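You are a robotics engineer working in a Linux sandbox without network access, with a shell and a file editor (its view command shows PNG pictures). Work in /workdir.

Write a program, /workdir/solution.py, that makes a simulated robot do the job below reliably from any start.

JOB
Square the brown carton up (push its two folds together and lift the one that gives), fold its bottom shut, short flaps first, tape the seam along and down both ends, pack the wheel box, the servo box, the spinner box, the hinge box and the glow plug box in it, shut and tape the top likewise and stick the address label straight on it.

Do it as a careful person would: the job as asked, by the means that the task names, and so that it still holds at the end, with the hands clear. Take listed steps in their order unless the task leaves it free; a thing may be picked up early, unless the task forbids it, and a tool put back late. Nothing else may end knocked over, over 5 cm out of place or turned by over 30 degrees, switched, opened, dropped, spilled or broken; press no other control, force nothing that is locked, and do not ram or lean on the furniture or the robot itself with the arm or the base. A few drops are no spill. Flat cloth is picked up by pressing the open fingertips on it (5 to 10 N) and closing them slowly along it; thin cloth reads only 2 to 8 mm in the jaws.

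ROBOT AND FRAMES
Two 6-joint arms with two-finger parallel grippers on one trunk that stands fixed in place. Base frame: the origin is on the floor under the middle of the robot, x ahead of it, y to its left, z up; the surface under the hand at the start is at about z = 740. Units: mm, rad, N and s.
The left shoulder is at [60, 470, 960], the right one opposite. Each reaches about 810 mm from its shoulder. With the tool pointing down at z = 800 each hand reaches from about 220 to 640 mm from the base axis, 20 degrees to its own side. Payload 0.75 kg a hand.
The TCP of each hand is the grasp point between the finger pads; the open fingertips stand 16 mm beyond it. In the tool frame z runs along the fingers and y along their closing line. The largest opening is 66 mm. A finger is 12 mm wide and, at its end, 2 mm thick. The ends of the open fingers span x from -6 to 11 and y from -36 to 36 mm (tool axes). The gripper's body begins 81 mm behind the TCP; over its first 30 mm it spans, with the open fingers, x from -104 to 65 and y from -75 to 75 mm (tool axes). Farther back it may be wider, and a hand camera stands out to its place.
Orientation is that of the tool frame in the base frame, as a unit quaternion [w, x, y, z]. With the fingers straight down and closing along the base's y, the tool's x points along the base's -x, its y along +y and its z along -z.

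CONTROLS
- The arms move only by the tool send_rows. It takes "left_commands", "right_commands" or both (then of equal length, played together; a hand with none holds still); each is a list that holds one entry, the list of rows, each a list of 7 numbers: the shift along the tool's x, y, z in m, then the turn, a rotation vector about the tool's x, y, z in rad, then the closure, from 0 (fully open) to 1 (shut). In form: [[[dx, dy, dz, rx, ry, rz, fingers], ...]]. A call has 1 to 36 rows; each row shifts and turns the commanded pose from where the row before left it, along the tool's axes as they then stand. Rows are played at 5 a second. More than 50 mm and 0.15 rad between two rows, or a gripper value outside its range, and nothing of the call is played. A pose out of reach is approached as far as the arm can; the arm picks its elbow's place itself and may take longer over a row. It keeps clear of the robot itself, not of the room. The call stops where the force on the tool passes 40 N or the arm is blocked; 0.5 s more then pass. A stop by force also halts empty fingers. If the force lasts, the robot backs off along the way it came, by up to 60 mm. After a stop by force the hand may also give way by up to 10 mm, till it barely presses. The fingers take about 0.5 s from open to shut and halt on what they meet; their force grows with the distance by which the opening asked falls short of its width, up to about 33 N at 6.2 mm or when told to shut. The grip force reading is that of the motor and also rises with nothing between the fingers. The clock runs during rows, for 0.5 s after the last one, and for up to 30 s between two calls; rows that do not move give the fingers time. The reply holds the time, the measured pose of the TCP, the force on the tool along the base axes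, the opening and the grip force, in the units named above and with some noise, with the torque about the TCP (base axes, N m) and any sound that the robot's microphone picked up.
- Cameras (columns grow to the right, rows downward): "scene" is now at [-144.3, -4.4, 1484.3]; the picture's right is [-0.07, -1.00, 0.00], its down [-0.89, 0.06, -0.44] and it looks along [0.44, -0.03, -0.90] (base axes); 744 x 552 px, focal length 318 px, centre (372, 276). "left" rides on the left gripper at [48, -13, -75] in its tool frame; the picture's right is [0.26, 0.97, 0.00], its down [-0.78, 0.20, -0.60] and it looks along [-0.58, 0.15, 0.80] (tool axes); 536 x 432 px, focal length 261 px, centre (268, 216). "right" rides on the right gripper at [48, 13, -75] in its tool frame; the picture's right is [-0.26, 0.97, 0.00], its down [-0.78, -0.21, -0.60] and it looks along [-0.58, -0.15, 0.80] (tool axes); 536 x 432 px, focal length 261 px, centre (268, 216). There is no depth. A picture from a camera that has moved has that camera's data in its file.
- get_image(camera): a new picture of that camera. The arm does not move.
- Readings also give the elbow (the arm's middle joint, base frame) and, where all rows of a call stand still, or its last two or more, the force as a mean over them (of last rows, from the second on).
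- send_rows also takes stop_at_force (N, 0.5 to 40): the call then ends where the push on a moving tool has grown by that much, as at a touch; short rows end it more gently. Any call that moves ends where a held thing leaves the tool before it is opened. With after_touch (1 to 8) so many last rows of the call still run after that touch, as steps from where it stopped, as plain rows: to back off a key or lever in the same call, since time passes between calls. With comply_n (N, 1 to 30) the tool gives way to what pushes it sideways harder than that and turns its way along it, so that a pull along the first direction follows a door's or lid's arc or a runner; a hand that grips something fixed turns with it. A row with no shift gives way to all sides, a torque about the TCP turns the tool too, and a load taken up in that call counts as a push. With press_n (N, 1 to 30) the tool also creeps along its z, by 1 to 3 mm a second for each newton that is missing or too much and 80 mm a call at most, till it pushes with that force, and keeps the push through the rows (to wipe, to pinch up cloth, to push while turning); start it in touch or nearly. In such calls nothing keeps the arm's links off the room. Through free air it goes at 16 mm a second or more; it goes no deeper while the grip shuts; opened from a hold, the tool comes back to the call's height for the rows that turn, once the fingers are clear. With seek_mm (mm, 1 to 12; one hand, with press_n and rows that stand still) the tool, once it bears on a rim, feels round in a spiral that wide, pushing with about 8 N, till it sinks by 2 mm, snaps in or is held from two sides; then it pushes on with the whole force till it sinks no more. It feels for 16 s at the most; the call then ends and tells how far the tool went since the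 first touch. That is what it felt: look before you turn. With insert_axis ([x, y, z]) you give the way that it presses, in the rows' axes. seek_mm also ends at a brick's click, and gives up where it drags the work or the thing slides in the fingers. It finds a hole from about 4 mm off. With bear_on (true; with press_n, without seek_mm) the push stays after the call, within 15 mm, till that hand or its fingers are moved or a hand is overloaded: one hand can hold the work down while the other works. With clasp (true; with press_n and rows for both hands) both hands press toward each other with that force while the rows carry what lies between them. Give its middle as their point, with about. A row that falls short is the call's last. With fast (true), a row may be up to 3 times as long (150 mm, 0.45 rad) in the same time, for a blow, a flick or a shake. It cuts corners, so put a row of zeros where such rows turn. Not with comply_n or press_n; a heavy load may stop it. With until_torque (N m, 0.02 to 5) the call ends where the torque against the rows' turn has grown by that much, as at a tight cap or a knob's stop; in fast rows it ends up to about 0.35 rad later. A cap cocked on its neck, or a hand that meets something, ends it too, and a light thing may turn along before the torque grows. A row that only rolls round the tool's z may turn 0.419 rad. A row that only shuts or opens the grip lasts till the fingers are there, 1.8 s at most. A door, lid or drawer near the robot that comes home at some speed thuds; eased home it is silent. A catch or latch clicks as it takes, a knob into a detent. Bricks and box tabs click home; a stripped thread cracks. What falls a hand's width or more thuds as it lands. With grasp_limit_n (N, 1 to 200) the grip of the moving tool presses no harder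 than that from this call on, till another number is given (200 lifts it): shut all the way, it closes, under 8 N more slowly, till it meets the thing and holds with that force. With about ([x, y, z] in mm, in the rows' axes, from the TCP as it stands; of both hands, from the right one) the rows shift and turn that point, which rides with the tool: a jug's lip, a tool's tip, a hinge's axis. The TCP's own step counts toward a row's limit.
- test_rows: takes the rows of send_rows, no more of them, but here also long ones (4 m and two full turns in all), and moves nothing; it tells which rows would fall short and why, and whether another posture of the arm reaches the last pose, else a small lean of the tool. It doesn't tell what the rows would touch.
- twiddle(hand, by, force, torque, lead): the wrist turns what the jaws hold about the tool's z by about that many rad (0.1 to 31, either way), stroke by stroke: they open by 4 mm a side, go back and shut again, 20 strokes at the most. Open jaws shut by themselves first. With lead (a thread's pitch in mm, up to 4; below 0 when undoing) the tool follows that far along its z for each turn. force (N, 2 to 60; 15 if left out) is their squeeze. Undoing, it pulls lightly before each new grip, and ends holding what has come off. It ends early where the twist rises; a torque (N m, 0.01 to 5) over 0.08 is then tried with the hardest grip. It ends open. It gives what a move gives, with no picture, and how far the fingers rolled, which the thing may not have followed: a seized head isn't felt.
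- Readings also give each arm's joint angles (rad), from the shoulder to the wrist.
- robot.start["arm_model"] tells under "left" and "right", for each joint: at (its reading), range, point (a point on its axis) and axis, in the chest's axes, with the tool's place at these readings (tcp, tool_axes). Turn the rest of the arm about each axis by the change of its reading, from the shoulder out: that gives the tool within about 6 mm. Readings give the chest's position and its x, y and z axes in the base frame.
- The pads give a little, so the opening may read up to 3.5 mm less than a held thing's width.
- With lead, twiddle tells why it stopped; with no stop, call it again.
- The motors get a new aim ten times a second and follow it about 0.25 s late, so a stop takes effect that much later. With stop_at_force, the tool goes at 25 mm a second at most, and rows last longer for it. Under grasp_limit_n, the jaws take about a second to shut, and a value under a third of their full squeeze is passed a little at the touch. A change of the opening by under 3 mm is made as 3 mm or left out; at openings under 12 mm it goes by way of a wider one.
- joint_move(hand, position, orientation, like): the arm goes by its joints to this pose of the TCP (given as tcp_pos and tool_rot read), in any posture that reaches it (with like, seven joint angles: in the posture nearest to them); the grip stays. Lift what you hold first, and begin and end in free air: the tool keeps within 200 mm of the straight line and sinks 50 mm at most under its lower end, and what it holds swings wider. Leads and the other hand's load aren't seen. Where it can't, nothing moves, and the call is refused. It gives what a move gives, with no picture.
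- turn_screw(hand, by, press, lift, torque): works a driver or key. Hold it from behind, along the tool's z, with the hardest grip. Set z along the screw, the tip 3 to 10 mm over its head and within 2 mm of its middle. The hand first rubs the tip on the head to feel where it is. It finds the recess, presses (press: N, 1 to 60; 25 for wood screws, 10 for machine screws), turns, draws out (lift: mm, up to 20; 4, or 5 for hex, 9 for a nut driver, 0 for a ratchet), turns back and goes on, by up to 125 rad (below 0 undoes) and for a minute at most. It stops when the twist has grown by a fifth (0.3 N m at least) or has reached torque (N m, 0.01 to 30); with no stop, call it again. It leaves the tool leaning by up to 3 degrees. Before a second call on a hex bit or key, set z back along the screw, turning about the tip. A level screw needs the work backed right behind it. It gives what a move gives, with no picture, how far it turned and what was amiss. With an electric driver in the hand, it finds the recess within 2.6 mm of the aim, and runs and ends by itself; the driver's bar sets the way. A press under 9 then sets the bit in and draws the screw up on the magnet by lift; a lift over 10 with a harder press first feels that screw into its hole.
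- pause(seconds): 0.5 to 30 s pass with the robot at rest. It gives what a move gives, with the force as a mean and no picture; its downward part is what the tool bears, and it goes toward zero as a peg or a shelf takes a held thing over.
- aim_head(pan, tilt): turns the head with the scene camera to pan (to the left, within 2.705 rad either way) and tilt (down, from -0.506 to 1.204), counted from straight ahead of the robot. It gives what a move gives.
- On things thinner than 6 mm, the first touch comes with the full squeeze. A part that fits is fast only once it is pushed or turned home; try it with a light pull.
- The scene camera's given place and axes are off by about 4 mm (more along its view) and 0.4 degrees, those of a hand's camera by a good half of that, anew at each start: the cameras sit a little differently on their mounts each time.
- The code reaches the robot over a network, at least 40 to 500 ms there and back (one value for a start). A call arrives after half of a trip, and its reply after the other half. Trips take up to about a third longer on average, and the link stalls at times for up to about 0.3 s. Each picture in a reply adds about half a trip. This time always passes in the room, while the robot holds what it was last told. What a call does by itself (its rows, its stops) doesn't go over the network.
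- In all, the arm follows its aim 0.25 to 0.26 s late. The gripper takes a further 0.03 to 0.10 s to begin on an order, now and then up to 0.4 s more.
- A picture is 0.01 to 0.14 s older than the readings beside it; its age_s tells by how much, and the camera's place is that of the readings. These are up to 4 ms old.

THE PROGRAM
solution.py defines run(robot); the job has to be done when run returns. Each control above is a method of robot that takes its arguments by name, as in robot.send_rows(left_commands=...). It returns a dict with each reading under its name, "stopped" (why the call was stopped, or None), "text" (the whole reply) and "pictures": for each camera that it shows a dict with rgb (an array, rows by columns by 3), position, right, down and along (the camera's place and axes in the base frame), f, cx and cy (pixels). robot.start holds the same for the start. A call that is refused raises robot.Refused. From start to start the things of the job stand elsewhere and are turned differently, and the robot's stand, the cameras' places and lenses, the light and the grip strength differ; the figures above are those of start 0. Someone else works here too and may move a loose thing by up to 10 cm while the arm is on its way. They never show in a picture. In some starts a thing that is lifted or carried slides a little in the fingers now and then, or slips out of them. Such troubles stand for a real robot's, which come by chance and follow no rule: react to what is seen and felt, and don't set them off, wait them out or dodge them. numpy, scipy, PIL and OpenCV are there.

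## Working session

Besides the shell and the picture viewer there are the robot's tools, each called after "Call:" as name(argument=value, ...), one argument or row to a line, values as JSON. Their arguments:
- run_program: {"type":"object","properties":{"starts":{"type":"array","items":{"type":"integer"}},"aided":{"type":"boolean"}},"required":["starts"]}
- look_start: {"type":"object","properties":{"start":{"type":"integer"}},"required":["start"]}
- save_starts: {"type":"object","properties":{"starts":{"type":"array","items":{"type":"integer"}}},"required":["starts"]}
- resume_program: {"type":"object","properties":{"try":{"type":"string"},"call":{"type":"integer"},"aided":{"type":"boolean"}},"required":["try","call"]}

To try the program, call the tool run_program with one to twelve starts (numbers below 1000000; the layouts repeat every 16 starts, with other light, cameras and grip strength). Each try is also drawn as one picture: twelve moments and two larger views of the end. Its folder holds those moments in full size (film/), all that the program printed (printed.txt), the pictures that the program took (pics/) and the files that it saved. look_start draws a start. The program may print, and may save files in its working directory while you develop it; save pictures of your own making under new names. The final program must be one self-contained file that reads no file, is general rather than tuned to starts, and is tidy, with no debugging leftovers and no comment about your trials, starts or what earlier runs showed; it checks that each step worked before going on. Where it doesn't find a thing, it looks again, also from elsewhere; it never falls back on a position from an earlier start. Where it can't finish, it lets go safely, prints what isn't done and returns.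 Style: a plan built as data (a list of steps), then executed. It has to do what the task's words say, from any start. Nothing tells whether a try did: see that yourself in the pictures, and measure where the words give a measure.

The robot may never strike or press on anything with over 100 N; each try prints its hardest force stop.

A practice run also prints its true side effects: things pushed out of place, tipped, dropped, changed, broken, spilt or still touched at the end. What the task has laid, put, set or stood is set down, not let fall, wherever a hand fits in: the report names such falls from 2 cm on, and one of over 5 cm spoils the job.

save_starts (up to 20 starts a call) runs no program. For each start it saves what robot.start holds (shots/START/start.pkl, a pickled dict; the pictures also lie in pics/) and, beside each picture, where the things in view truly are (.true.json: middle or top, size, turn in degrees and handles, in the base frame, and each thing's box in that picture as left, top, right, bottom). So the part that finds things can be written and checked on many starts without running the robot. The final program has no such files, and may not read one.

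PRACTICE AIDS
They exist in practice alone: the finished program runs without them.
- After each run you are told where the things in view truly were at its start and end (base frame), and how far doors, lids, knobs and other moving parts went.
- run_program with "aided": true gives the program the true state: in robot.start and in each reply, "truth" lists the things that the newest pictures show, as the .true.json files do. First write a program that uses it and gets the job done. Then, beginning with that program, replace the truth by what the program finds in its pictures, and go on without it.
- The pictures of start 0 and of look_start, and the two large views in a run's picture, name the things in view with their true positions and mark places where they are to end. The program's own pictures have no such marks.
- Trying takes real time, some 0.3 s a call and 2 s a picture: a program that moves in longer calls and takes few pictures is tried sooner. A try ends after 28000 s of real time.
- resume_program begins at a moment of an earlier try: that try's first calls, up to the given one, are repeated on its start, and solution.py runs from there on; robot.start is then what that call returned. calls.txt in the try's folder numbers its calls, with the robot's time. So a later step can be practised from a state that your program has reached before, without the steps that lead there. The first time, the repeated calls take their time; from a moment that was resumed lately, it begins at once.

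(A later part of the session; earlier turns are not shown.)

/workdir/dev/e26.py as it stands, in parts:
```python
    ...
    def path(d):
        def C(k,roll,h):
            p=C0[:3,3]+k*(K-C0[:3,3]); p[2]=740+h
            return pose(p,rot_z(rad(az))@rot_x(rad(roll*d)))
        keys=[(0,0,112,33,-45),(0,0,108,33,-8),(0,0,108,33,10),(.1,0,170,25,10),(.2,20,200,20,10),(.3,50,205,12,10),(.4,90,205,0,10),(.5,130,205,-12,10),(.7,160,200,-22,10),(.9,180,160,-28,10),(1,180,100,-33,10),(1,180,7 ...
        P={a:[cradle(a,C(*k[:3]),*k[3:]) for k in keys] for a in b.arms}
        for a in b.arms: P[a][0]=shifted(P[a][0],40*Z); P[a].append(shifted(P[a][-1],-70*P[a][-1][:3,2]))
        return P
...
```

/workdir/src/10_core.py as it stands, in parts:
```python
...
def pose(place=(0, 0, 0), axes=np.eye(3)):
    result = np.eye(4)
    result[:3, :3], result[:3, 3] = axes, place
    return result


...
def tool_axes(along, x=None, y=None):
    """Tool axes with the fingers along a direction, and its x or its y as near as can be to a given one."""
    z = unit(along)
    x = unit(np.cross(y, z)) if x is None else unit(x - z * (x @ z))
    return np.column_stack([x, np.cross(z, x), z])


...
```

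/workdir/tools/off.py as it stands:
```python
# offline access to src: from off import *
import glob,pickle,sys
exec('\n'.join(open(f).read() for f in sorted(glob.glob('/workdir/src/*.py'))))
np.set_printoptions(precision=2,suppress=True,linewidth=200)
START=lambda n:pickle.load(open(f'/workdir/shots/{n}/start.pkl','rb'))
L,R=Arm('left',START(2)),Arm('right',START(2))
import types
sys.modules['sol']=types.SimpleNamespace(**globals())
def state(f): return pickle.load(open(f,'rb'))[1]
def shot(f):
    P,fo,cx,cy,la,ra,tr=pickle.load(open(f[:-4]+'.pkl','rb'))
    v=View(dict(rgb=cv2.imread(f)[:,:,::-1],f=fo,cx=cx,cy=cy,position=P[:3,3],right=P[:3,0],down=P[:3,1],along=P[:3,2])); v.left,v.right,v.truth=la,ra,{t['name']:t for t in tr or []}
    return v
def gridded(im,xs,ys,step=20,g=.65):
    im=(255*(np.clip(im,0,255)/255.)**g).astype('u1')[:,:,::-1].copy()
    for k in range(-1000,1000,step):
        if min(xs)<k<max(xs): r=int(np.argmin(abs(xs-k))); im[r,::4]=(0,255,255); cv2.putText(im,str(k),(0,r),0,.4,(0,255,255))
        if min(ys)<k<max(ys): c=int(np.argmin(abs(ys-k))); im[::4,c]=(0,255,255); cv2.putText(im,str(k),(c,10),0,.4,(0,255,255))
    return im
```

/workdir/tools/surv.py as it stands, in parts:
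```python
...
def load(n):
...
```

```bash
cd /workdir; for e in 26 27 28 29 30; do echo "### e$e"; cat dev/e$e.py; done; echo; cat tools/surv.py tools/t3.py tools/dry.py tools/lay.py
```

```text
### e26
def experiment(robot):
    b=begin2(robot); L,R=b.arms; VERB[0]=0
    b.anchor(R)
    C0=pose((380,-99,845),rot_z(rad(135)-DIAG)); K=vec(380,-10,815); az=100
    b.obstacles['carton']=(pose((380,-99,830),rot_z(rad(135))),vec(114,80,91))
    def path(d):
        def C(k,roll,h):
            p=C0[:3,3]+k*(K-C0[:3,3]); p[2]=740+h
            return pose(p,rot_z(rad(az))@rot_x(rad(roll*d)))
        keys=[(0,0,112,33,-45),(0,0,108,33,-8),(0,0,108,33,10),(.1,0,170,25,10),(.2,20,200,20,10),(.3,50,205,12,10),(.4,90,205,0,10),(.5,130,205,-12,10),(.7,160,200,-22,10),(.9,180,160,-28,10),(1,180,100,-33,10),(1,180,76,-33,10),(1,180,76,-33,-12)]
        P={a:[cradle(a,C(*k[:3]),*k[3:]) for k in keys] for a in b.arms}
        for a in b.arms: P[a][0]=shifted(P[a][0],40*Z); P[a].append(shifted(P[a][-1],-70*P[a][-1][:3,2]))
        return P
    costs={d:[a.rate(path(d)[a])[0] for a in b.arms] for d in(1,-1)}; log(costs)
    P=path(min(costs,key=lambda d:sum(costs[d])))
    b.swing(P,widths={L:66,R:66}); VERB[0]=1
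    for i,j,v in((1,2,100),(2,3,30),(3,5,100),(5,7,120),(7,10,120),(10,11,100),(11,12,40),(12,13,30),(13,14,80)):
        b.move({a:P[a][i:j] for a in b.arms},speed=v); T=snap(b)
    parts(T); log(T.get('brown carton inside'))
    save(b,b,'up')
### e27
def experiment(robot):
    b=begin2(robot); L,R=b.arms; VERB[0]=0
    F=pose((385,-10,740),rot_z(rad(61)))
    b.obstacles['carton']=(F@pose((0,0,89)),vec(114,80,90))
    def tip(arm,al,r,flip,off=0):
        out=-arm.sign*Y; a=rad(al); along=-out*np.tan(rad(np.interp(al,(0,60,120),(10,8,0))))-Z+arm.sign*X*np.tan(rad(28))
        d=Z*np.cos(a)+out*np.sin(a); n=-out*np.cos(a)+Z*np.sin(a)
        return F@tool_at(103*Z+75*out+r*d+off*n,tool_axes(along,x=flip*X),(2.5,0,17))
    keys=[(0,115,22),(0,58,22),(0,58,4),(20,58,3),(40,58,2),(60,58,0),(80,58,0),(95,58,0),(110,58,0),(125,58,0)]
    P={a:a.easiest([[tip(a,al,r,f,o) for al,r,o in keys] for f in(a.sign,)]) for a in b.arms}
    b.swing(P,widths={L:0,R:0}); b.move({a:P[a][1:3] for a in b.arms},speed=80); snap(b)
    for j in (5,7,9):
        VERB[0]=0; b.move({a:P[a][2:j] for a in b.arms},speed=80); VERB[0]=1
        b.move({a:P[a][j] for a in b.arms},speed=40,dwell=3); snap(b); VERB[0]=0
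        b.move({a:P[a][j-1:1:-1] for a in b.arms},speed=100); snap(b)
        if j==7: save(b,b,'flare')
### e28
def experiment(robot):
    b=begin2(robot); L,R=b.arms; VERB[0]=0
    F=pose((386,-8,740),rot_z(rad(63)))
    def tip(arm,al,r,off=0):
        out=-arm.sign*Y; a=rad(al); along=-out*np.tan(rad(np.interp(al,(-50,0,90),(8,20,15))))-Z+arm.sign*X*np.tan(rad(28))
        d=Z*np.cos(a)-out*np.sin(a); n=out*np.cos(a)+Z*np.sin(a)
        return F@tool_at(103*Z+75*out+r*d+(3.5+off)*n,tool_axes(along,x=arm.sign*X),(2.5,0,17))
    keys=[(-50,130,-10),(-55,90,25),(-50,62,20),(-30,58,8),(0,56,4),(30,55,2),(60,52,0),(80,48,0),(97,48,0)]
    P={a:[tip(a,*k) for k in keys] for a in b.arms}
    b.move({a:P[a][0:3] for a in b.arms},speed=100); snap(b)
    b.move({a:P[a][3:5] for a in b.arms},speed=60); snap(b)
    b.move({a:P[a][5:] for a in b.arms},speed=60,dwell=3); snap(b)
    b.move({a:P[a][7:3:-1] for a in b.arms},speed=100); snap(b)
    b.move({a:P[a][5:] for a in b.arms},speed=60,dwell=3); snap(b)
    b.move({a:P[a][7:3:-1] for a in b.arms},speed=100); snap(b)
    b.move({a:P[a][5:] for a in b.arms},speed=60,dwell=3); b.call('pause',seconds=15); snap(b)
    b.move({a:P[a][7:3:-1] for a in b.arms},speed=100); snap(b)
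### e29
BOX={'hinge':(58,40,20,(498,342),-34,-60,1),'glow':(56,36,22,(283,283),179,-60,-1),'wheel':(92,50,26,(407,212),68,60,1),'servo':(62,45,30,(318,365),-176,0,1),'spinner':(56,42,40,(278,212),89,0,-1)}
def experiment(robot):
    b=begin2(robot); L,R=b.arms; VERB[0]=0
    F=pose((386,-8,740),rot_z(rad(63)))
    b.obstacles['carton']=(F@pose((0,0,89)),vec(114,135,90))
    b.move({a:shifted(a.goal,60*Z) for a in b.arms}); G=pose((355,15,740),rot_z(rad(70))); shift2(b,F,G); b.swing({R:[shifted(R.goal,vec(0,-200,30))]}); F=upright(snap(b),G); log(F[:3,3])
    b.obstacles['carton']=(F@pose((0,0,89)),vec(114,135,90))
    for name,(l,w,h,xy,yaw,s,row) in BOX.items():
        p=rad(17); off=10*(l>80)
        G=tool_at(vec(-off,0,h-14),tool_axes((-np.sin(p),0,-np.cos(p)),x=X),(2.5,0,17))
        up=lambda P,d:shifted(P,-d*P[:3,2])
        P=L.easiest([[shifted(B@G,130*Z),shifted(B@G,45*Z),B@G] for B in (pose((*xy,740),rot_z(rad(yaw+k))) for k in(0,180))])
        S=F@pose((s,row*(35-off*1.4),12),rot_z(-row*PI/2))
        S=turned(S,-F[:3,1]*np.sign(s)*rad(15),apply(F,(s-np.sign(s)*w/2,0,12)))
        Q=[F@pose((s*.3,15,222),tool_axes(-Z,x=-row*Y)),up(S@G,85),up(S@G,40),S@G]
        b.swing({L:P},widths={L:min(66,w+22)}); b.move({L:P[1]}); b.settle(L); b.move({L:P[2]},speed=60,dwell=1); VERB[0]=1; b.grip({L:0}); b.move({L:P[0]}); VERB[0]=0
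        L.load=np.array([(0,0,20,45.)]); b.swing({L:Q}); L.load=np.zeros((0,4)); b.move({L:Q[1:3]}); VERB[0]=1; b.move({L:Q[3]},speed=50,dwell=1); VERB[0]=0; snap(b,keys=(name,))
        b.grip({L:w+7}); b.move({L:Q[2::-1]})
    b.swing({L:[shifted(L.goal,vec(-50,250,0))]}); T=snap(b)
    F=standing(T,F)
    for n,t in T.items():
        if 'box' in n: log(n,apply(inverse(pose((*T['brown carton inside']['top'][:2],740),rot_z(rad(T['brown carton inside']['yaw']+180)))),t['centre']),t['yaw'],t['tilt'])
    save(b,b,'packed')
### e30
OUTLOOKS = [(-110,150,290,30,50,-160), (-180,330,310,-90,200,-140), (-40,340,230,-90,90,-70), (-170,190,240,-10,80,-50), (-130,190,280,-40,190,50), (-110,120,300,-50,30,80), (-170,350,270,10,200,70), (-30,380,280,10,30,120)]
def experiment(robot):
    b=Body(robot); L,R=b.arms; VERB[0]=0; DATA=[]
    mount={a:View(robot.start['pictures'][a.side],a).mount for a in b.arms}
    def look(arm,tag):
        c=arm.side if arm else 'scene'; r=b.call('get_image',camera=c)
        DATA.append((tag,c,{k:v for k,v in r.items() if k!='text'})); pickle.dump((robot.start,DATA),open('data.pkl','wb'))
        balls=[a.balls(a.joints) for a in b.arms]
        return View(r['pictures'][c],arm,(np.vstack([x[0] for x in balls]),np.concatenate([x[1] for x in balls])))
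    for a in b.arms: b.anchor(a)
    b.call('aim_head',pan=-0.1,tilt=0.9)
    park={a:[pose((330,-a.sign*420,1080),tool_axes(-Z,x=-X))] for a in b.arms}
    b.swing(park)
    v=look(None,'park'); mat,he=find_mat(v); log(plan_of(mat),he); furnish(b,mat[:2,3]); T=dict(robot.truth)
    for a in b.arms: look(a,'park')
    def cam(a,eye,target,roll): return pose(eye,tool_axes(target-eye,y=heading(roll)))@inverse(mount[a])
    for ex,ey,ez,tx,ty,roll in OUTLOOKS:
        P={a:[cam(a,apply(mat,(ex,-a.sign*ey,ez)),apply(mat,(tx,-a.sign*ty,0)),-a.sign*rad(roll))] for a in b.arms}
        P={a:p for a,p in P.items() if a.posture_for(p) is not None}
        r=b.swing(P); log(robot.t,len(P),r)
        for a in P: look(a,'cal')
    g=T['blue tape gun']; G=pose((*g['centre'][:2],769),rot_z(rad(g['yaw']))); log(g)
    h=g['handles'][0]['centre'] if 0 else None
    lab=T['address label']; LB=pose(lab['centre'],rot_z(rad(lab['yaw']+90))); log(lab)
    def boxrun(name):
        t=T[name]; B=pose((*t['centre'][:2],740+t['size'][2]),rot_z(rad(t['yaw']))); out=unit((B[:3,3]-L.shoulder)*(1,1,0)); d=norm((B[:3,3]-L.shoulder)[:2])
        tilt=rad(np.interp(d,(450,700),(0,38)))
        return L.easiest([[tool_at(B[:3,3]+70*Z,tool_axes(out*np.sin(tilt)-Z*np.cos(tilt),y=s*B[:3,1]),(0,0,17))] for s in(1,-1)])
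    Rs=[[G@pose((-90,-15,0))@shifted(grasp(),70*Z)],[tool_at(apply(LB,(-110,0,60)),tool_axes(LB[:3,0]-Z*.7,y=s*LB[:3,1]),(0,0,17)) for s in(1,-1)],[tool_at(apply(LB,(-110,0,10)),tool_axes(LB[:3,0]-Z*.3,x=s*LB[:3,1]),(0,0,17)) for s in(1,-1)]]
    for k,name in enumerate(('wheel box','servo box','spinner box','hinge box','glow plug box')):
        P={}
        try: P[L]=boxrun(name)
        except (Trouble,KeyError) as e: log(name,e)
        try:
            if k<3: P[R]=R.easiest([[p] for p in Rs[k]])
        except Trouble as e: log(k,e)
        if P: log(robot.t,b.swing(P))
        for a in P: look(a,name if a is L else ('gun','label','label2')[k])

from lay import *
RUNS={int(d.split('start')[1]):d for d in sorted(glob.glob('/workdir/runs/05[78]_start*'))}
def load(n):
    S,D=pickle.load(open(RUNS[n]+'/data.pkl','rb')); A={s:Arm(s,S) for s in('left','right')}; out=[]; T={}
    M={s:View(S['pictures'][s],A[s]).mount for s in A}
    def put(a,P):
        q=a.posture_for([P]); q=min([wrap(k) for k in a.postures(P)],key=lambda k:-a.slack(k)) if q is None else q
        a.joints=a.aim=q; a.read_pose=P
    for a in A.values(): put(a,pose((330,-a.sign*(470 if n in(0,3) else 420),1070),tool_axes(-Z,x=-X)))
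    for tag,c,r in D:
        if c in A: put(A[c],View(r['pictures'][c]).told@inverse(M[c]))
        balls=[a.balls(a.joints) for a in A.values()]
        v=View(r['pictures'][c],A.get(c),(np.vstack([x[0] for x in balls]),np.concatenate([x[1] for x in balls]))); v.tag,v.cam=tag,c; out.append(v)
        v.truth={t['name']:t for t in r['truth']}; T={**v.truth,**T}
    return A,out,{**things(n),**T}
def draw(v,shapes=(),pts=(),scale=1):
    im=cv2.resize((255*(v.rgb/255)**.7).astype('u1')[:,:,::-1],None,fx=scale,fy=scale,interpolation=cv2.INTER_CUBIC)
    for s in shapes:
        w,n=outline(v,s,300)
        for p in v.project(w@s.reshape(-1,3)): cv2.circle(im,tuple(int(k) for k in np.clip(p*scale,-9,9999)),0,(255,0,255),1)
    for P,col in pts:
        for p in P: cv2.circle(im,tuple(int(k) for k in np.clip(p*scale,-9,9999)),1,col,-1)
    return im
def sheet(ims,cols,scale=1,f='/workdir/v/a.png'):
    H=max(i.shape[0] for i in ims);W=max(i.shape[1] for i in ims); M=np.zeros((-(-len(ims)//cols)*H,cols*W,3),'u1')
    for k,i in enumerate(ims): M[k//cols*H:k//cols*H+i.shape[0],k%cols*W:k%cols*W+i.shape[1]]=i
    cv2.imwrite(f,cv2.resize(M,None,fx=scale,fy=scale,interpolation=cv2.INTER_AREA))
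def ready(n):
    """views balanced and placed; D maps true base frame to the calibrated datum"""
    A,V,T=load(n); mat,E=pickle.load(open(f'/workdir/v/cal{n}.pkl','rb'))
    for cam in E:
        g=bench_grey([v for v in V if v.cam==cam and v.tag in('cal','park')])
        for v in V:
            if v.cam==cam: v.balance(g); v.pose=v.placed(E[cam])
    return A,V,T,mat,mat@inverse(on_bench(*MATS[n],0))
GOOD=[n for n in sorted(RUNS) if n!=5]
from surv import *
import time
A,V,T,mat,D=ready(2); E=pickle.load(open('/workdir/v/cal2.pkl','rb'))[1]; bg=V[0]; grey=bench_grey([bg]); c=T['brown carton']
LEAF=block((0,-210,0),(20,210,320),mat@pose((145,20,0),rot_y(.42)))
doubt=np.float32(cv2.dilate(np.uint8(cardlike(bg)>.3)*(1-bg.covered_by(apply(D@lying(420,-85,0,FLAT),carton_shape(FLAT)),4)),np.ones((7,7),'u1')))
def get(f):
    v=shot(f); B=[]
    for a,P in((A['left'],v.left),(A['right'],v.right)):
        q=min([wrap(q) for q in a.postures(P)],key=lambda q:abs(q[3])); a.width=30; B.append(a.balls(q))
    v.balls=(np.vstack([b[0] for b in B]),np.concatenate([b[1] for b in B])); v.pose=v.placed(E['scene']); v.doubtful=doubt; return v.balance(grey)
if __name__=='__main__':
  ims=[]
  for f,kind,x0 in [('036_start2/s06','ly',(422,-86,0,86,0,0,0,0)),('037_start2/s01','st',(400,-100,90,84,0,0,0,0)),('037_start2/s09','st',(400,-100,90,84,0,52,0,52)),('040_start2/s04','st',(400,-100,95,88,0,98,0,98)),('041_start2/s07','st',(385,-100,135,88,45,95,45,95)),('047_start2/s05','st',(385,-100,135,90,90,90,90,90)),('053_start2/s09','up',(380,-10,65,90,0,0,0,0)),('054_start2/s05','up',(385,-10,61,90,-50,0,-50,0)),('056_start2/s07','up',(355,15,70,90,-50,0,-50,0))]:
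    v=get(f'/workdir/runs/{f}_s.png'); t0=time.process_time()
    def shape(p):
        F=lying(*p[:4]) if kind=='ly' else shifted(on_bench(*p[:3]),(126 if kind=='st' else 52)*Z)
        return apply(F,carton_shape(p[3],p[4:],[PI/2*(kind=='up')]*4))
    g=np.r_[x0[:2],rad(x0[2:])]+np.r_[8,-8,.08,-.05,.1,-.1,.1,.1]
    p,sup=fit([(v,cardlike(v))],shape,g,[15,15,.15,.1]+[.25]*4,(10,6,4,3))
    t=v.truth.get('brown carton'); i=v.truth.get('brown carton inside')
    print(f,apply(inverse(D),(*p[:2],740))[:2].round(),deg(p[2:]).round(),'%.2f %.1fs'%(sup,time.process_time()-t0),'|',t and (t['centre'],t['yaw']),i and (i['top'],i['yaw']),' '.join(''.join(w[0] for w in n.split()[2:])+'='+str(int(t['now'])) for n,t in sorted(v.truth.items()) if 'now' in t and 'brown' in n))
    ims.append(draw(v,[shape(p)],scale=2)[320:720,560:960])
  sheet(ims,5)
# dry.py [STATE.pkl]: kinematic dry run of solution.py (experiment) with clearance report
import sys,pickle,os,numpy as np
sys.path.insert(0,'/workdir/tools'); os.chdir('/tmp')
import geo
G={'__name__':'sol'}; exec(open('/workdir/solution.py').read(),G)
MAT=eval(os.environ.get('MAT','(415,-85)'))
G['log']=lambda *a:print(*a); G['DRY']=True
G['snap']=lambda *a,**k:{}; G['save']=lambda *a:print('save',a[2])
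def play(self,tracks,widths=None,**o):
    n=max(len(t) for t in tracks.values()); worst={}
    for i in range(n):
        for a,t in tracks.items():
            q=t[min(i,len(t)-1)]; worst['step']=min(worst.get('step',9),-abs(q-a.aim).max()); a.aim=a.joints=q; a.read_pose=a.ideal(q)
            w=(widths or {}).get(a)
            if w is not None: a.width=float(np.broadcast_to(w,n)[i])
            worst[a.side[0]+'slack']=min(worst.get(a.side[0]+'slack',9),a.slack(q))
            worst[a.side[0]+'q5']=min(worst.get(a.side[0]+'q5',9),abs(q[4]))
        P={a:G['apply'](a.goal,geo.hand_pts(a.width,skip=48)) for a in self.arms}
        if G.get('HELD') is not None: P[self.right]=np.vstack([P[self.right],G['apply'](self.right.goal@G['HELD'],geo.gun_pts())])
        for a in tracks:
            for k,v in geo.room(P[a],MAT).items(): worst[a.side[0]+k]=min(worst.get(a.side[0]+k,999),v)
        K={a:geo.links(a,a.aim) for a in self.arms}; l,r=self.arms
        worst['arms']=min(worst.get('arms',999),geo.dist(P[l],P[r]),geo.dist(P[l],K[r])-35,geo.dist(K[l],P[r])-35,geo.dist(K[l],K[r])-70)
    lim=lambda k:.2 if 'slack' in k else .25 if 'q5' in k else -.35 if k=='step' else 50 if k=='lbench' else 20
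    play.t+=n*.2+.7
    print('%4.0fs'%play.t,n,*[f'{a.side[0]}{a.goal[:3,3].round()}' for a in tracks],{k:round(float(v),2) for k,v in worst.items() if v<lim(k)} or '')
play.t=0
G['Body'].play=play; G['Body'].anchor=lambda *a:None; G['Body'].call=lambda s,*a,**k:s.reply
class Rb: start=geo.START(2); Refused=Exception; n=0; t=0
G['experiment'](Rb())
from off import *
import json
MATS={0:(365,-185),1:(415,-85),2:(415,-85),11:(415,-85),13:(415,-85),3:(465,-35),4:(465,-135),5:(415,-135),6:(465,-185),7:(415,-35),9:(415,-35),8:(415,-35),10:(515,-135),12:(515,-85),14:(515,-35),15:(465,15)}
def things(n):
    T={}
    for c in ('scene','left','right'):
        T.update({t['name']:t for t in json.load(open(f'/workdir/shots/{n}/pics/000_{c}.true.json'))['things']})
    if 'brown carton' not in T:
        i=T['brown carton inside']; T['brown carton']=dict(centre=list(vec(*i['top'])+45*heading(rad(i['yaw']+90))),yaw=i['yaw'])
    return T
if __name__=='__main__':
    im=np.full((4*330,4*480,3),255,'u1')
    for n in range(16):
        T=things(n); m=MATS[n]; o=vec((n%4)*480,(n//4)*330)
        px=lambda p:(o+np.stack([(600-p[...,1])*.38,(900-p[...,0])*.38],-1)).astype('i4')
        def rect(c,yaw,s,col,th=-1):
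            P=apply(pose((*c[:2],0),rot_z(rad(yaw))),np.array([(1,1,0),(1,-1,0),(-1,-1,0),(-1,1,0)])*vec(*s[:2],0)/2)
            cv2.fillPoly(im,[px(P)],col) if th<0 else cv2.polylines(im,[px(P)],True,col,th)
        rect(m,0,(290,420),(230,200,170)); rect((m[0]+166,m[1]-290),0,(118,120),(90,90,90)); rect((m[0]+150,m[1]+20),0,(10,420),(0,0,0)); rect((140,0),0,(76,1200),(150,150,150))
        t=T['brown carton']; rect(vec(*t['centre'])+75*heading(rad(t['yaw'])),t['yaw'],(370,252),(80,140,200))
        for k,col in dict(wheel=(0,150,0),servo=(255,0,0),spinner=(0,100,255),hinge=(0,200,200),glow=(0,0,200)).items():
            for nm,t in T.items():
                if nm.startswith(k): rect(t['centre'],t['yaw'],t['size'],col)
        for nm,t in T.items():
            if 'label' in nm: rect(t['centre'],t['yaw'],t['size'],(255,255,255))
            if 'gun' in nm: rect(t['centre'],t['yaw'],t['size'],(200,0,200),1)
        for s in(1,-1): cv2.circle(im,tuple(px(vec(60,470*s))),int(590*.38),(200,200,200),1) if 0 else cv2.polylines(im,[px(vec(60,470*s)+590*np.stack([np.cos(np.linspace(0,1.5,30)),-s*np.sin(np.linspace(0,1.5,30))],-1))],False,(150,150,150))
        cv2.putText(im,f'{n} {m}',tuple((o+(10,25)).astype(int)),0,.6,(0,0,0),2)
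        print(n,m,[ (k,t['centre'][:2],t['yaw']) for k,t in T.items() if k=='brown carton' or 'gun' in k or 'label' in k],[k for k in T if 'brown' not in k and 'box' not in k and 'label' not in k])
    cv2.imwrite('/workdir/v/a.png',im)
```

```bash
cd /workdir/tools; python3 lay.py | cut -c1-220; cat off.py; cat geo.py | head -60; cat /workdir/tools/show
```

```text
0 (365, -185) [('brown carton', [302.0, -146.0], -88.0), ('address label', [481.0, -459.0], -98.0)] ['carton leaflet']
1 (415, -85) [('brown carton', [390.0, -51.0], -84.0), ('address label', [580.0, -358.0], -95.0)] ['carton leaflet']
2 (415, -85) [('brown carton', [420.0, -10.0], -90.0), ('address label', [555.0, -375.0], -90.0)] []
3 (465, -35) [('brown carton', [470.0, 40.0], -90.0), ('address label', [605.0, -325.0], -90.0)] []
4 (465, -135) [('brown carton', [433.0, -78.0], -78.0), ('address label', [528.0, -418.0], -77.0)] []
5 (415, -135) [('brown carton', [363.0, -101.0], -84.0), ('address label', [497.0, -424.0], -90.0)] []
6 (465, -185) [('brown carton', [406.0, -128.0], -71.0), ('address label', [645.0, -468.0], -93.0)] ['carton leaflet']
7 (415, -35) [('brown carton', [420.0, 40.0], -90.0), ('address label', [555.0, -325.0], -90.0)] []
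8 (415, -35) [('brown carton', [355.0, 26.0], -74.0), ('address label', [477.0, -310.0], -92.0)] []
9 (415, -35) [('brown carton', [376.0, 44.0], -91.0), ('address label', [553.0, -310.0], -89.0)] []
10 (515, -135) [('brown carton', [516.0, -38.0], -87.0), ('address label', [607.0, -408.0], -101.0)] []
11 (415, -85) [('brown carton', [420.0, -10.0], -90.0), ('address label', [555.0, -375.0], -90.0)] ['carton leaflet']
12 (515, -85) [('brown carton', [473.0, 3.0], -93.0), ('address label', [671.0, -352.0], -91.0)] []
13 (415, -85) [('address label', [555.0, -375.0], -90.0), ('blue tape gun', [454.0, -518.0], 5.0), ('label feeder', [581.0, -375.0], -90.0), ('brown carton', [np.float64(420.0), np.float64(-10.0)], -90.0)] ['blue tape gu
14 (515, -35) [('brown carton', [450.0, 114.0], -76.0), ('address label', [654.0, -303.0], -93.0)] []
15 (465, 15) [('brown carton', [470.0, 90.0], -90.0), ('address label', [605.0, -275.0], -90.0)] []
# offline access to src: from off import *
import glob,pickle,sys
exec('\n'.join(open(f).read() for f in sorted(glob.glob('/workdir/src/*.py'))))
np.set_printoptions(precision=2,suppress=True,linewidth=200)
START=lambda n:pickle.load(open(f'/workdir/shots/{n}/start.pkl','rb'))
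L,R=Arm('left',START(2)),Arm('right',START(2))
import types
sys.modules['sol']=types.SimpleNamespace(**globals())
def state(f): return pickle.load(open(f,'rb'))[1]
def shot(f):
    P,fo,cx,cy,la,ra,tr=pickle.load(open(f[:-4]+'.pkl','rb'))
    v=View(dict(rgb=cv2.imread(f)[:,:,::-1],f=fo,cx=cx,cy=cy,position=P[:3,3],right=P[:3,0],down=P[:3,1],along=P[:3,2])); v.left,v.right,v.truth=la,ra,{t['name']:t for t in tr or []}
    return v
def gridded(im,xs,ys,step=20,g=.65):
    im=(255*(np.clip(im,0,255)/255.)**g).astype('u1')[:,:,::-1].copy()
    for k in range(-1000,1000,step):
        if min(xs)<k<max(xs): r=int(np.argmin(abs(xs-k))); im[r,::4]=(0,255,255); cv2.putText(im,str(k),(0,r),0,.4,(0,255,255))
        if min(ys)<k<max(ys): c=int(np.argmin(abs(ys-k))); im[::4,c]=(0,255,255); cv2.putText(im,str(k),(c,10),0,.4,(0,255,255))
    return im
# rough point-cloud model for offline clearance studies
from off import *
from scipy.spatial import cKDTree
def grid(x,y,z,s=14):
    a=[np.linspace(p,q,max(2,int(abs(q-p)/s)+1)) for p,q in (x,y,z)]
    return np.stack(np.meshgrid(*a),-1).reshape(-1,3)
def hand_pts(w=0,skip=0):
    P=[grid((-30,35),(-75,75),(-81,-111)),grid((-109,-55),(-25,25),(-84,-140)),grid((30,65),(-25,25),(-70,-100)),grid((-35,35),(-30,30),(-111,-225))]
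    for d in np.arange(skip,99,8):
        for s in(1,-1):
            P.append(grid((-6-.25*d,11+.2*d),(s*w/2,s*(w/2+2+min(.44*d,32))),(17-d,17-d)))
    return np.vstack(P)
def gun_pts():
    a=np.linspace(0,2*PI,24); P=[grid((-60,60),(-11,11),(-16,16))]
    for w in(-25,0,25):
        P.append(np.c_[126+53*np.cos(a),27+53*np.sin(a),0*a+w]); P.append(np.c_[236+11*np.cos(a),-34+11*np.sin(a),0*a+w])
        P.append(np.linspace((178,22,w),(228,-42,w),6))
    P+= [np.linspace((50,-12,-29),(243,-40,-29),14),np.linspace((50,35,-29),(150,35,-29),8),np.linspace((150,35,-29),(245,-28,-29),8)]
    return np.vstack(P)
def links(arm,q):
    e,w,_=arm.chain(q); return np.vstack([np.linspace(arm.shoulder,e,14),np.linspace(e,w,14)])
def room(P,mat):
    d={'bench':P[:,2].min()-740}
    d['plat']=np.maximum(P[:,0]-178,P[:,2]-833).min()
    d['leaf']=np.max([(mat[0]+145+.45*(P[:,2]-740)-P[:,0])*.91,abs(P[:,1]-mat[1]-20)-210,P[:,2]-1030],0).min()
    d['feed']=np.max([abs(P[:,0]-mat[0]-150)-78,abs(P[:,1]-mat[1]+290)-60,P[:,2]-816],0).min()
    return d
def dist(A,B): return cKDTree(A).query(B)[0].min()
MATS=[(365,-185),(415,-85),(465,-35),(415,-135),(365,-135),(465,-185),(415,-35),(365,-35),(515,-135),(515,-85),(515,15),(465,15)]
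#!/bin/bash
# show [crop] [cols] [scale]: out.txt and montage of the scene snaps of the last run
D=$(/workdir/tools/last); cat $D/out.txt | sed 's/  */ /g'; rm -f /workdir/v/a.png
python3 /workdir/tools/mont.py /workdir/v/a.png ${2:-4} ${3:-1.3} $(for f in $D/s*_s.png; do echo $f:g:${1:-200,130,560,400}; done)
```

View /workdir/v/a.png

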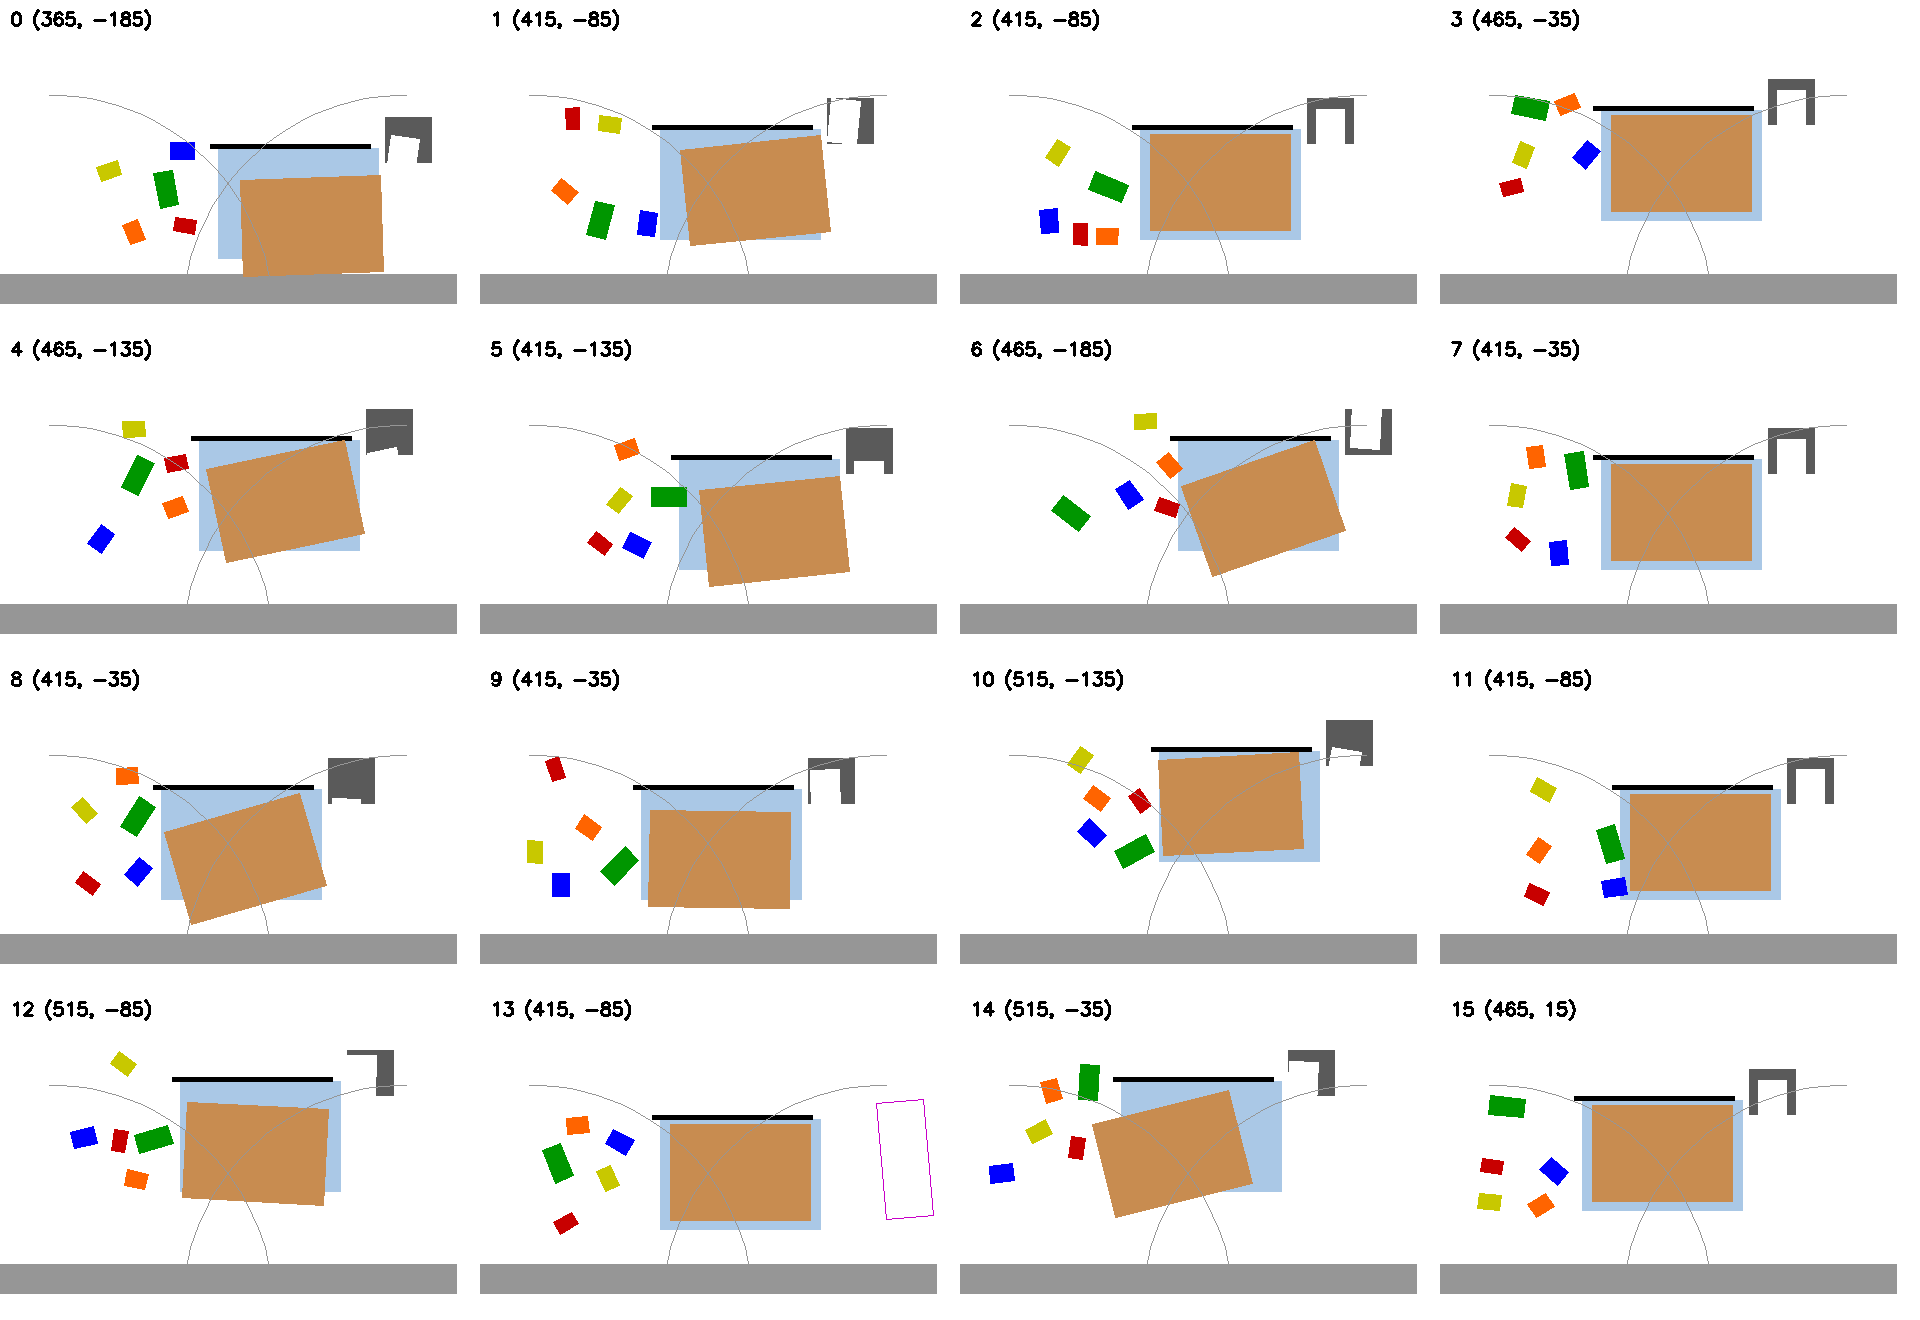

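View /workdir/start0/pics/000_scene.png

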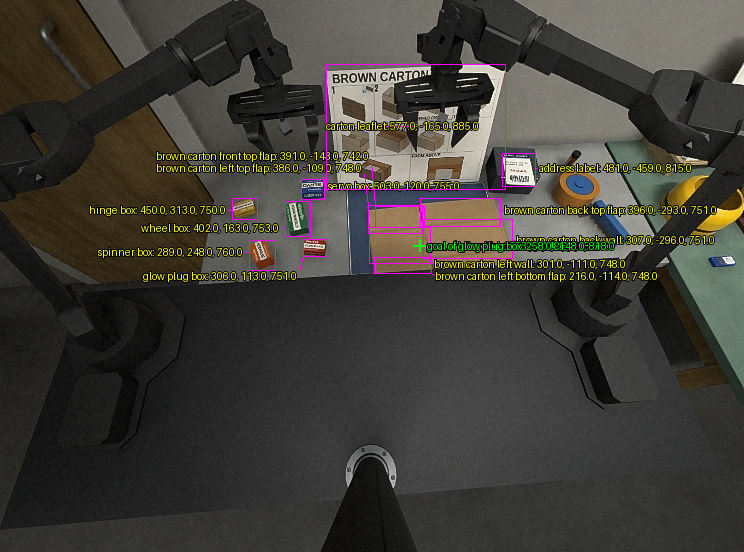

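```bash
cd /workdir/tools; python3 - <<'E'
import re
s=open('off.py').read()
s=s.replace("""    P,fo,cx,cy,la,ra,tr=pickle.load(open(f[:-4]+'.pkl','rb'))
""","""    import os
    own=os.path.exists(f[:-4]+'.pkl')
    P,fo,cx,cy,la,ra,tr=pickle.load(open(f[:-4]+'.pkl' if own else '/workdir/runs/053_start2/s09_s.pkl','rb'))
    if not own: la,ra,tr=pose((330,420,1080),tool_axes(-Z,x=-X)),pose((330,-420,1080),tool_axes(-Z,x=-X)),None
""")
open('off.py','w').write(s)
E
python3 t3.py
```

```text
036_start2/s06 [419. -77.] [ 0. 87.  3.  3. -2.  8.] 0.89 0.1s | None None 
037_start2/s01 [ 404. -110.] [91. 85.  6. -2.  4.  1.] 0.91 0.1s | None None 
037_start2/s09 [ 402. -109.] [95. 87. -3. 48.  2. 58.] 0.95 0.1s | None None 
040_start2/s04 [ 401. -106.] [ 96.  87.  -4.  92.   3. 104.] 0.93 0.0s | None None 
041_start2/s07 [ 383. -101.] [136.  86.  48.  91.  47. 101.] 0.84 0.1s | None None [ WARN:0@0.803] global loadsave.cpp:275 findDecoder imread_('/workdir/runs/047_start2/s05_s.png'): can't open/read file: check file path/integrity
Traceback (most recent call last):
  File "/workdir/tools/t3.py", line 14, in <module>
    v=get(f'/workdir/runs/{f}_s.png'); t0=time.process_time()
  File "/workdir/tools/t3.py", line 7, in get
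    v=shot(f); B=[]
  File "/workdir/tools/off.py", line 15, in shot
    v=View(dict(rgb=cv2.imread(f)[:,:,::-1],f=fo,cx=cx,cy=cy,position=P[:3,3],right=P[:3,0],down=P[:3,1],along=P[:3,2])); v.left,v.right,v.truth=la,ra,{t['name']:t for t in tr or []}
                    ~~~~~~~~~~~~~^^^^^^^^^^
TypeError: 'NoneType' object is not subscriptable
```

View /workdir/v/a.png

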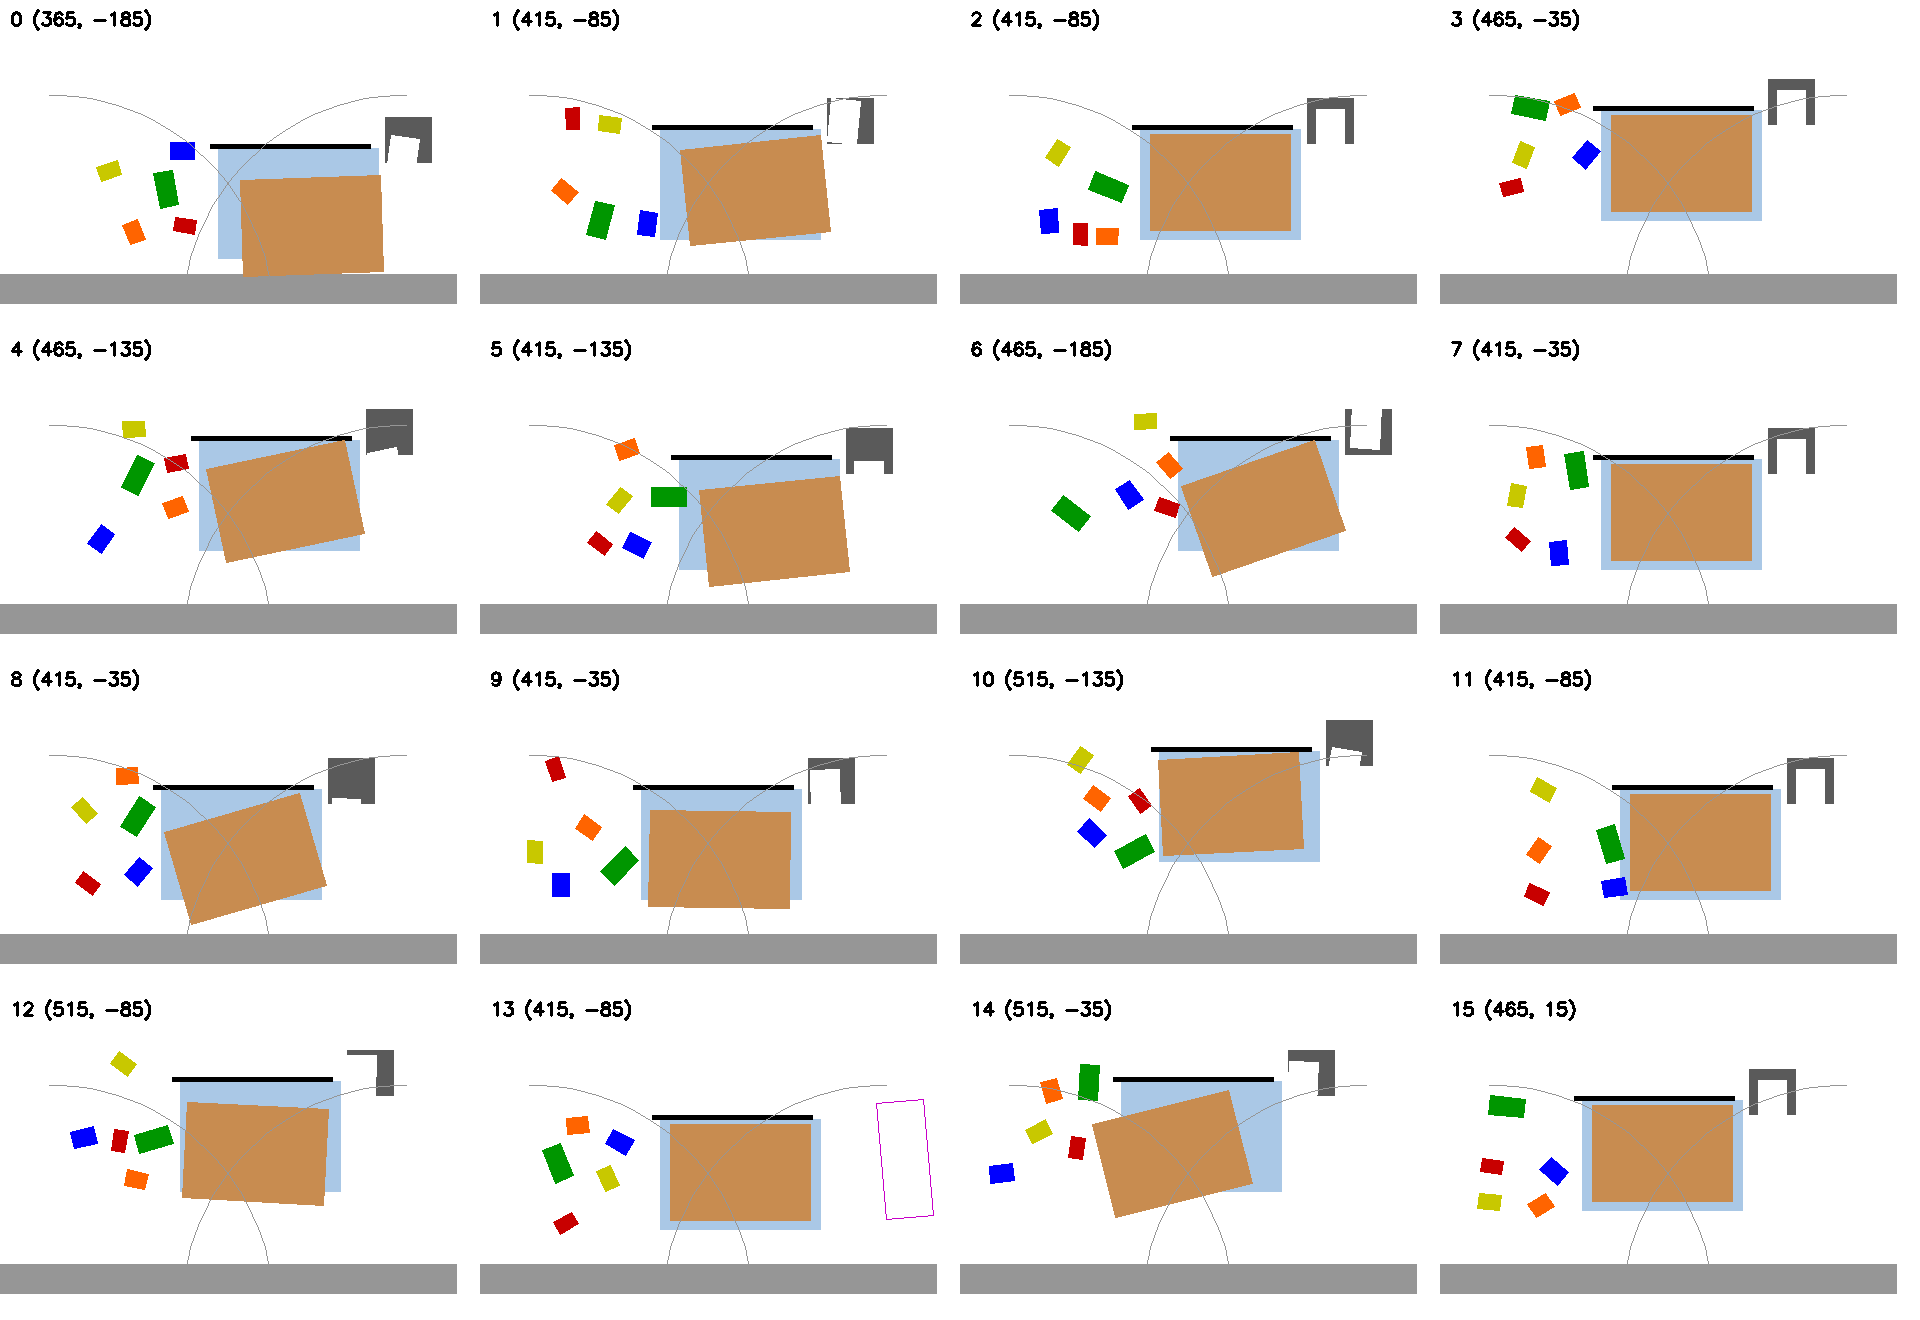

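```bash
cd /workdir/tools; ls ../runs/047_start2/*_s.png | tail -2; sed -i "s#047_start2/s05#047_start2/s06#" t3.py; rm -f ../v/a.png; python3 t3.py 2>&1 | tail -4
```

```text
../runs/047_start2/s04_s.png
../runs/047_start2/s06_s.png
047_start2/s06 [ 384. -101.] [136.  86.  95.  85. 102.  96.] 0.92 0.1s | ([326.0, -153.0, 866.0], -45.0) ([380.0, -99.0, 911.0], -45.0) bbf=90 btf=1 bw=92 fbf=90 lbf=98 ltf=0 lw=87
053_start2/s09 [387. -10.] [62. 93.  1.  0.  3.  2.] 0.99 0.1s | ([454.0, -44.0, 792.0], -119.0) ([386.0, -8.0, 748.0], -119.0) btf=0 bw=92 ftf=0 lbf=95 ltf=0 lw=87 rbf=91 rtf=0 rw=87
054_start2/s05 [387.  -7.] [ 63.  93. -53.  -0. -54.   6.] 0.99 0.1s | ([454.0, -39.0, 792.0], -117.0) ([385.0, -5.0, 748.0], -117.0) bbf=90 btf=-50 bw=92 ftf=-49 ltf=0 lw=87 rtf=0 rw=87
056_start2/s07 [355.  18.] [ 69.  93. -52.   0. -54.   1.] 0.99 0.1s | ([427.0, -7.0, 792.0], -111.0) ([355.0, 20.0, 748.0], -111.0) bbf=90 btf=-50 bw=92 lbf=90 ltf=0 lw=87 rtf=0 rw=87
```

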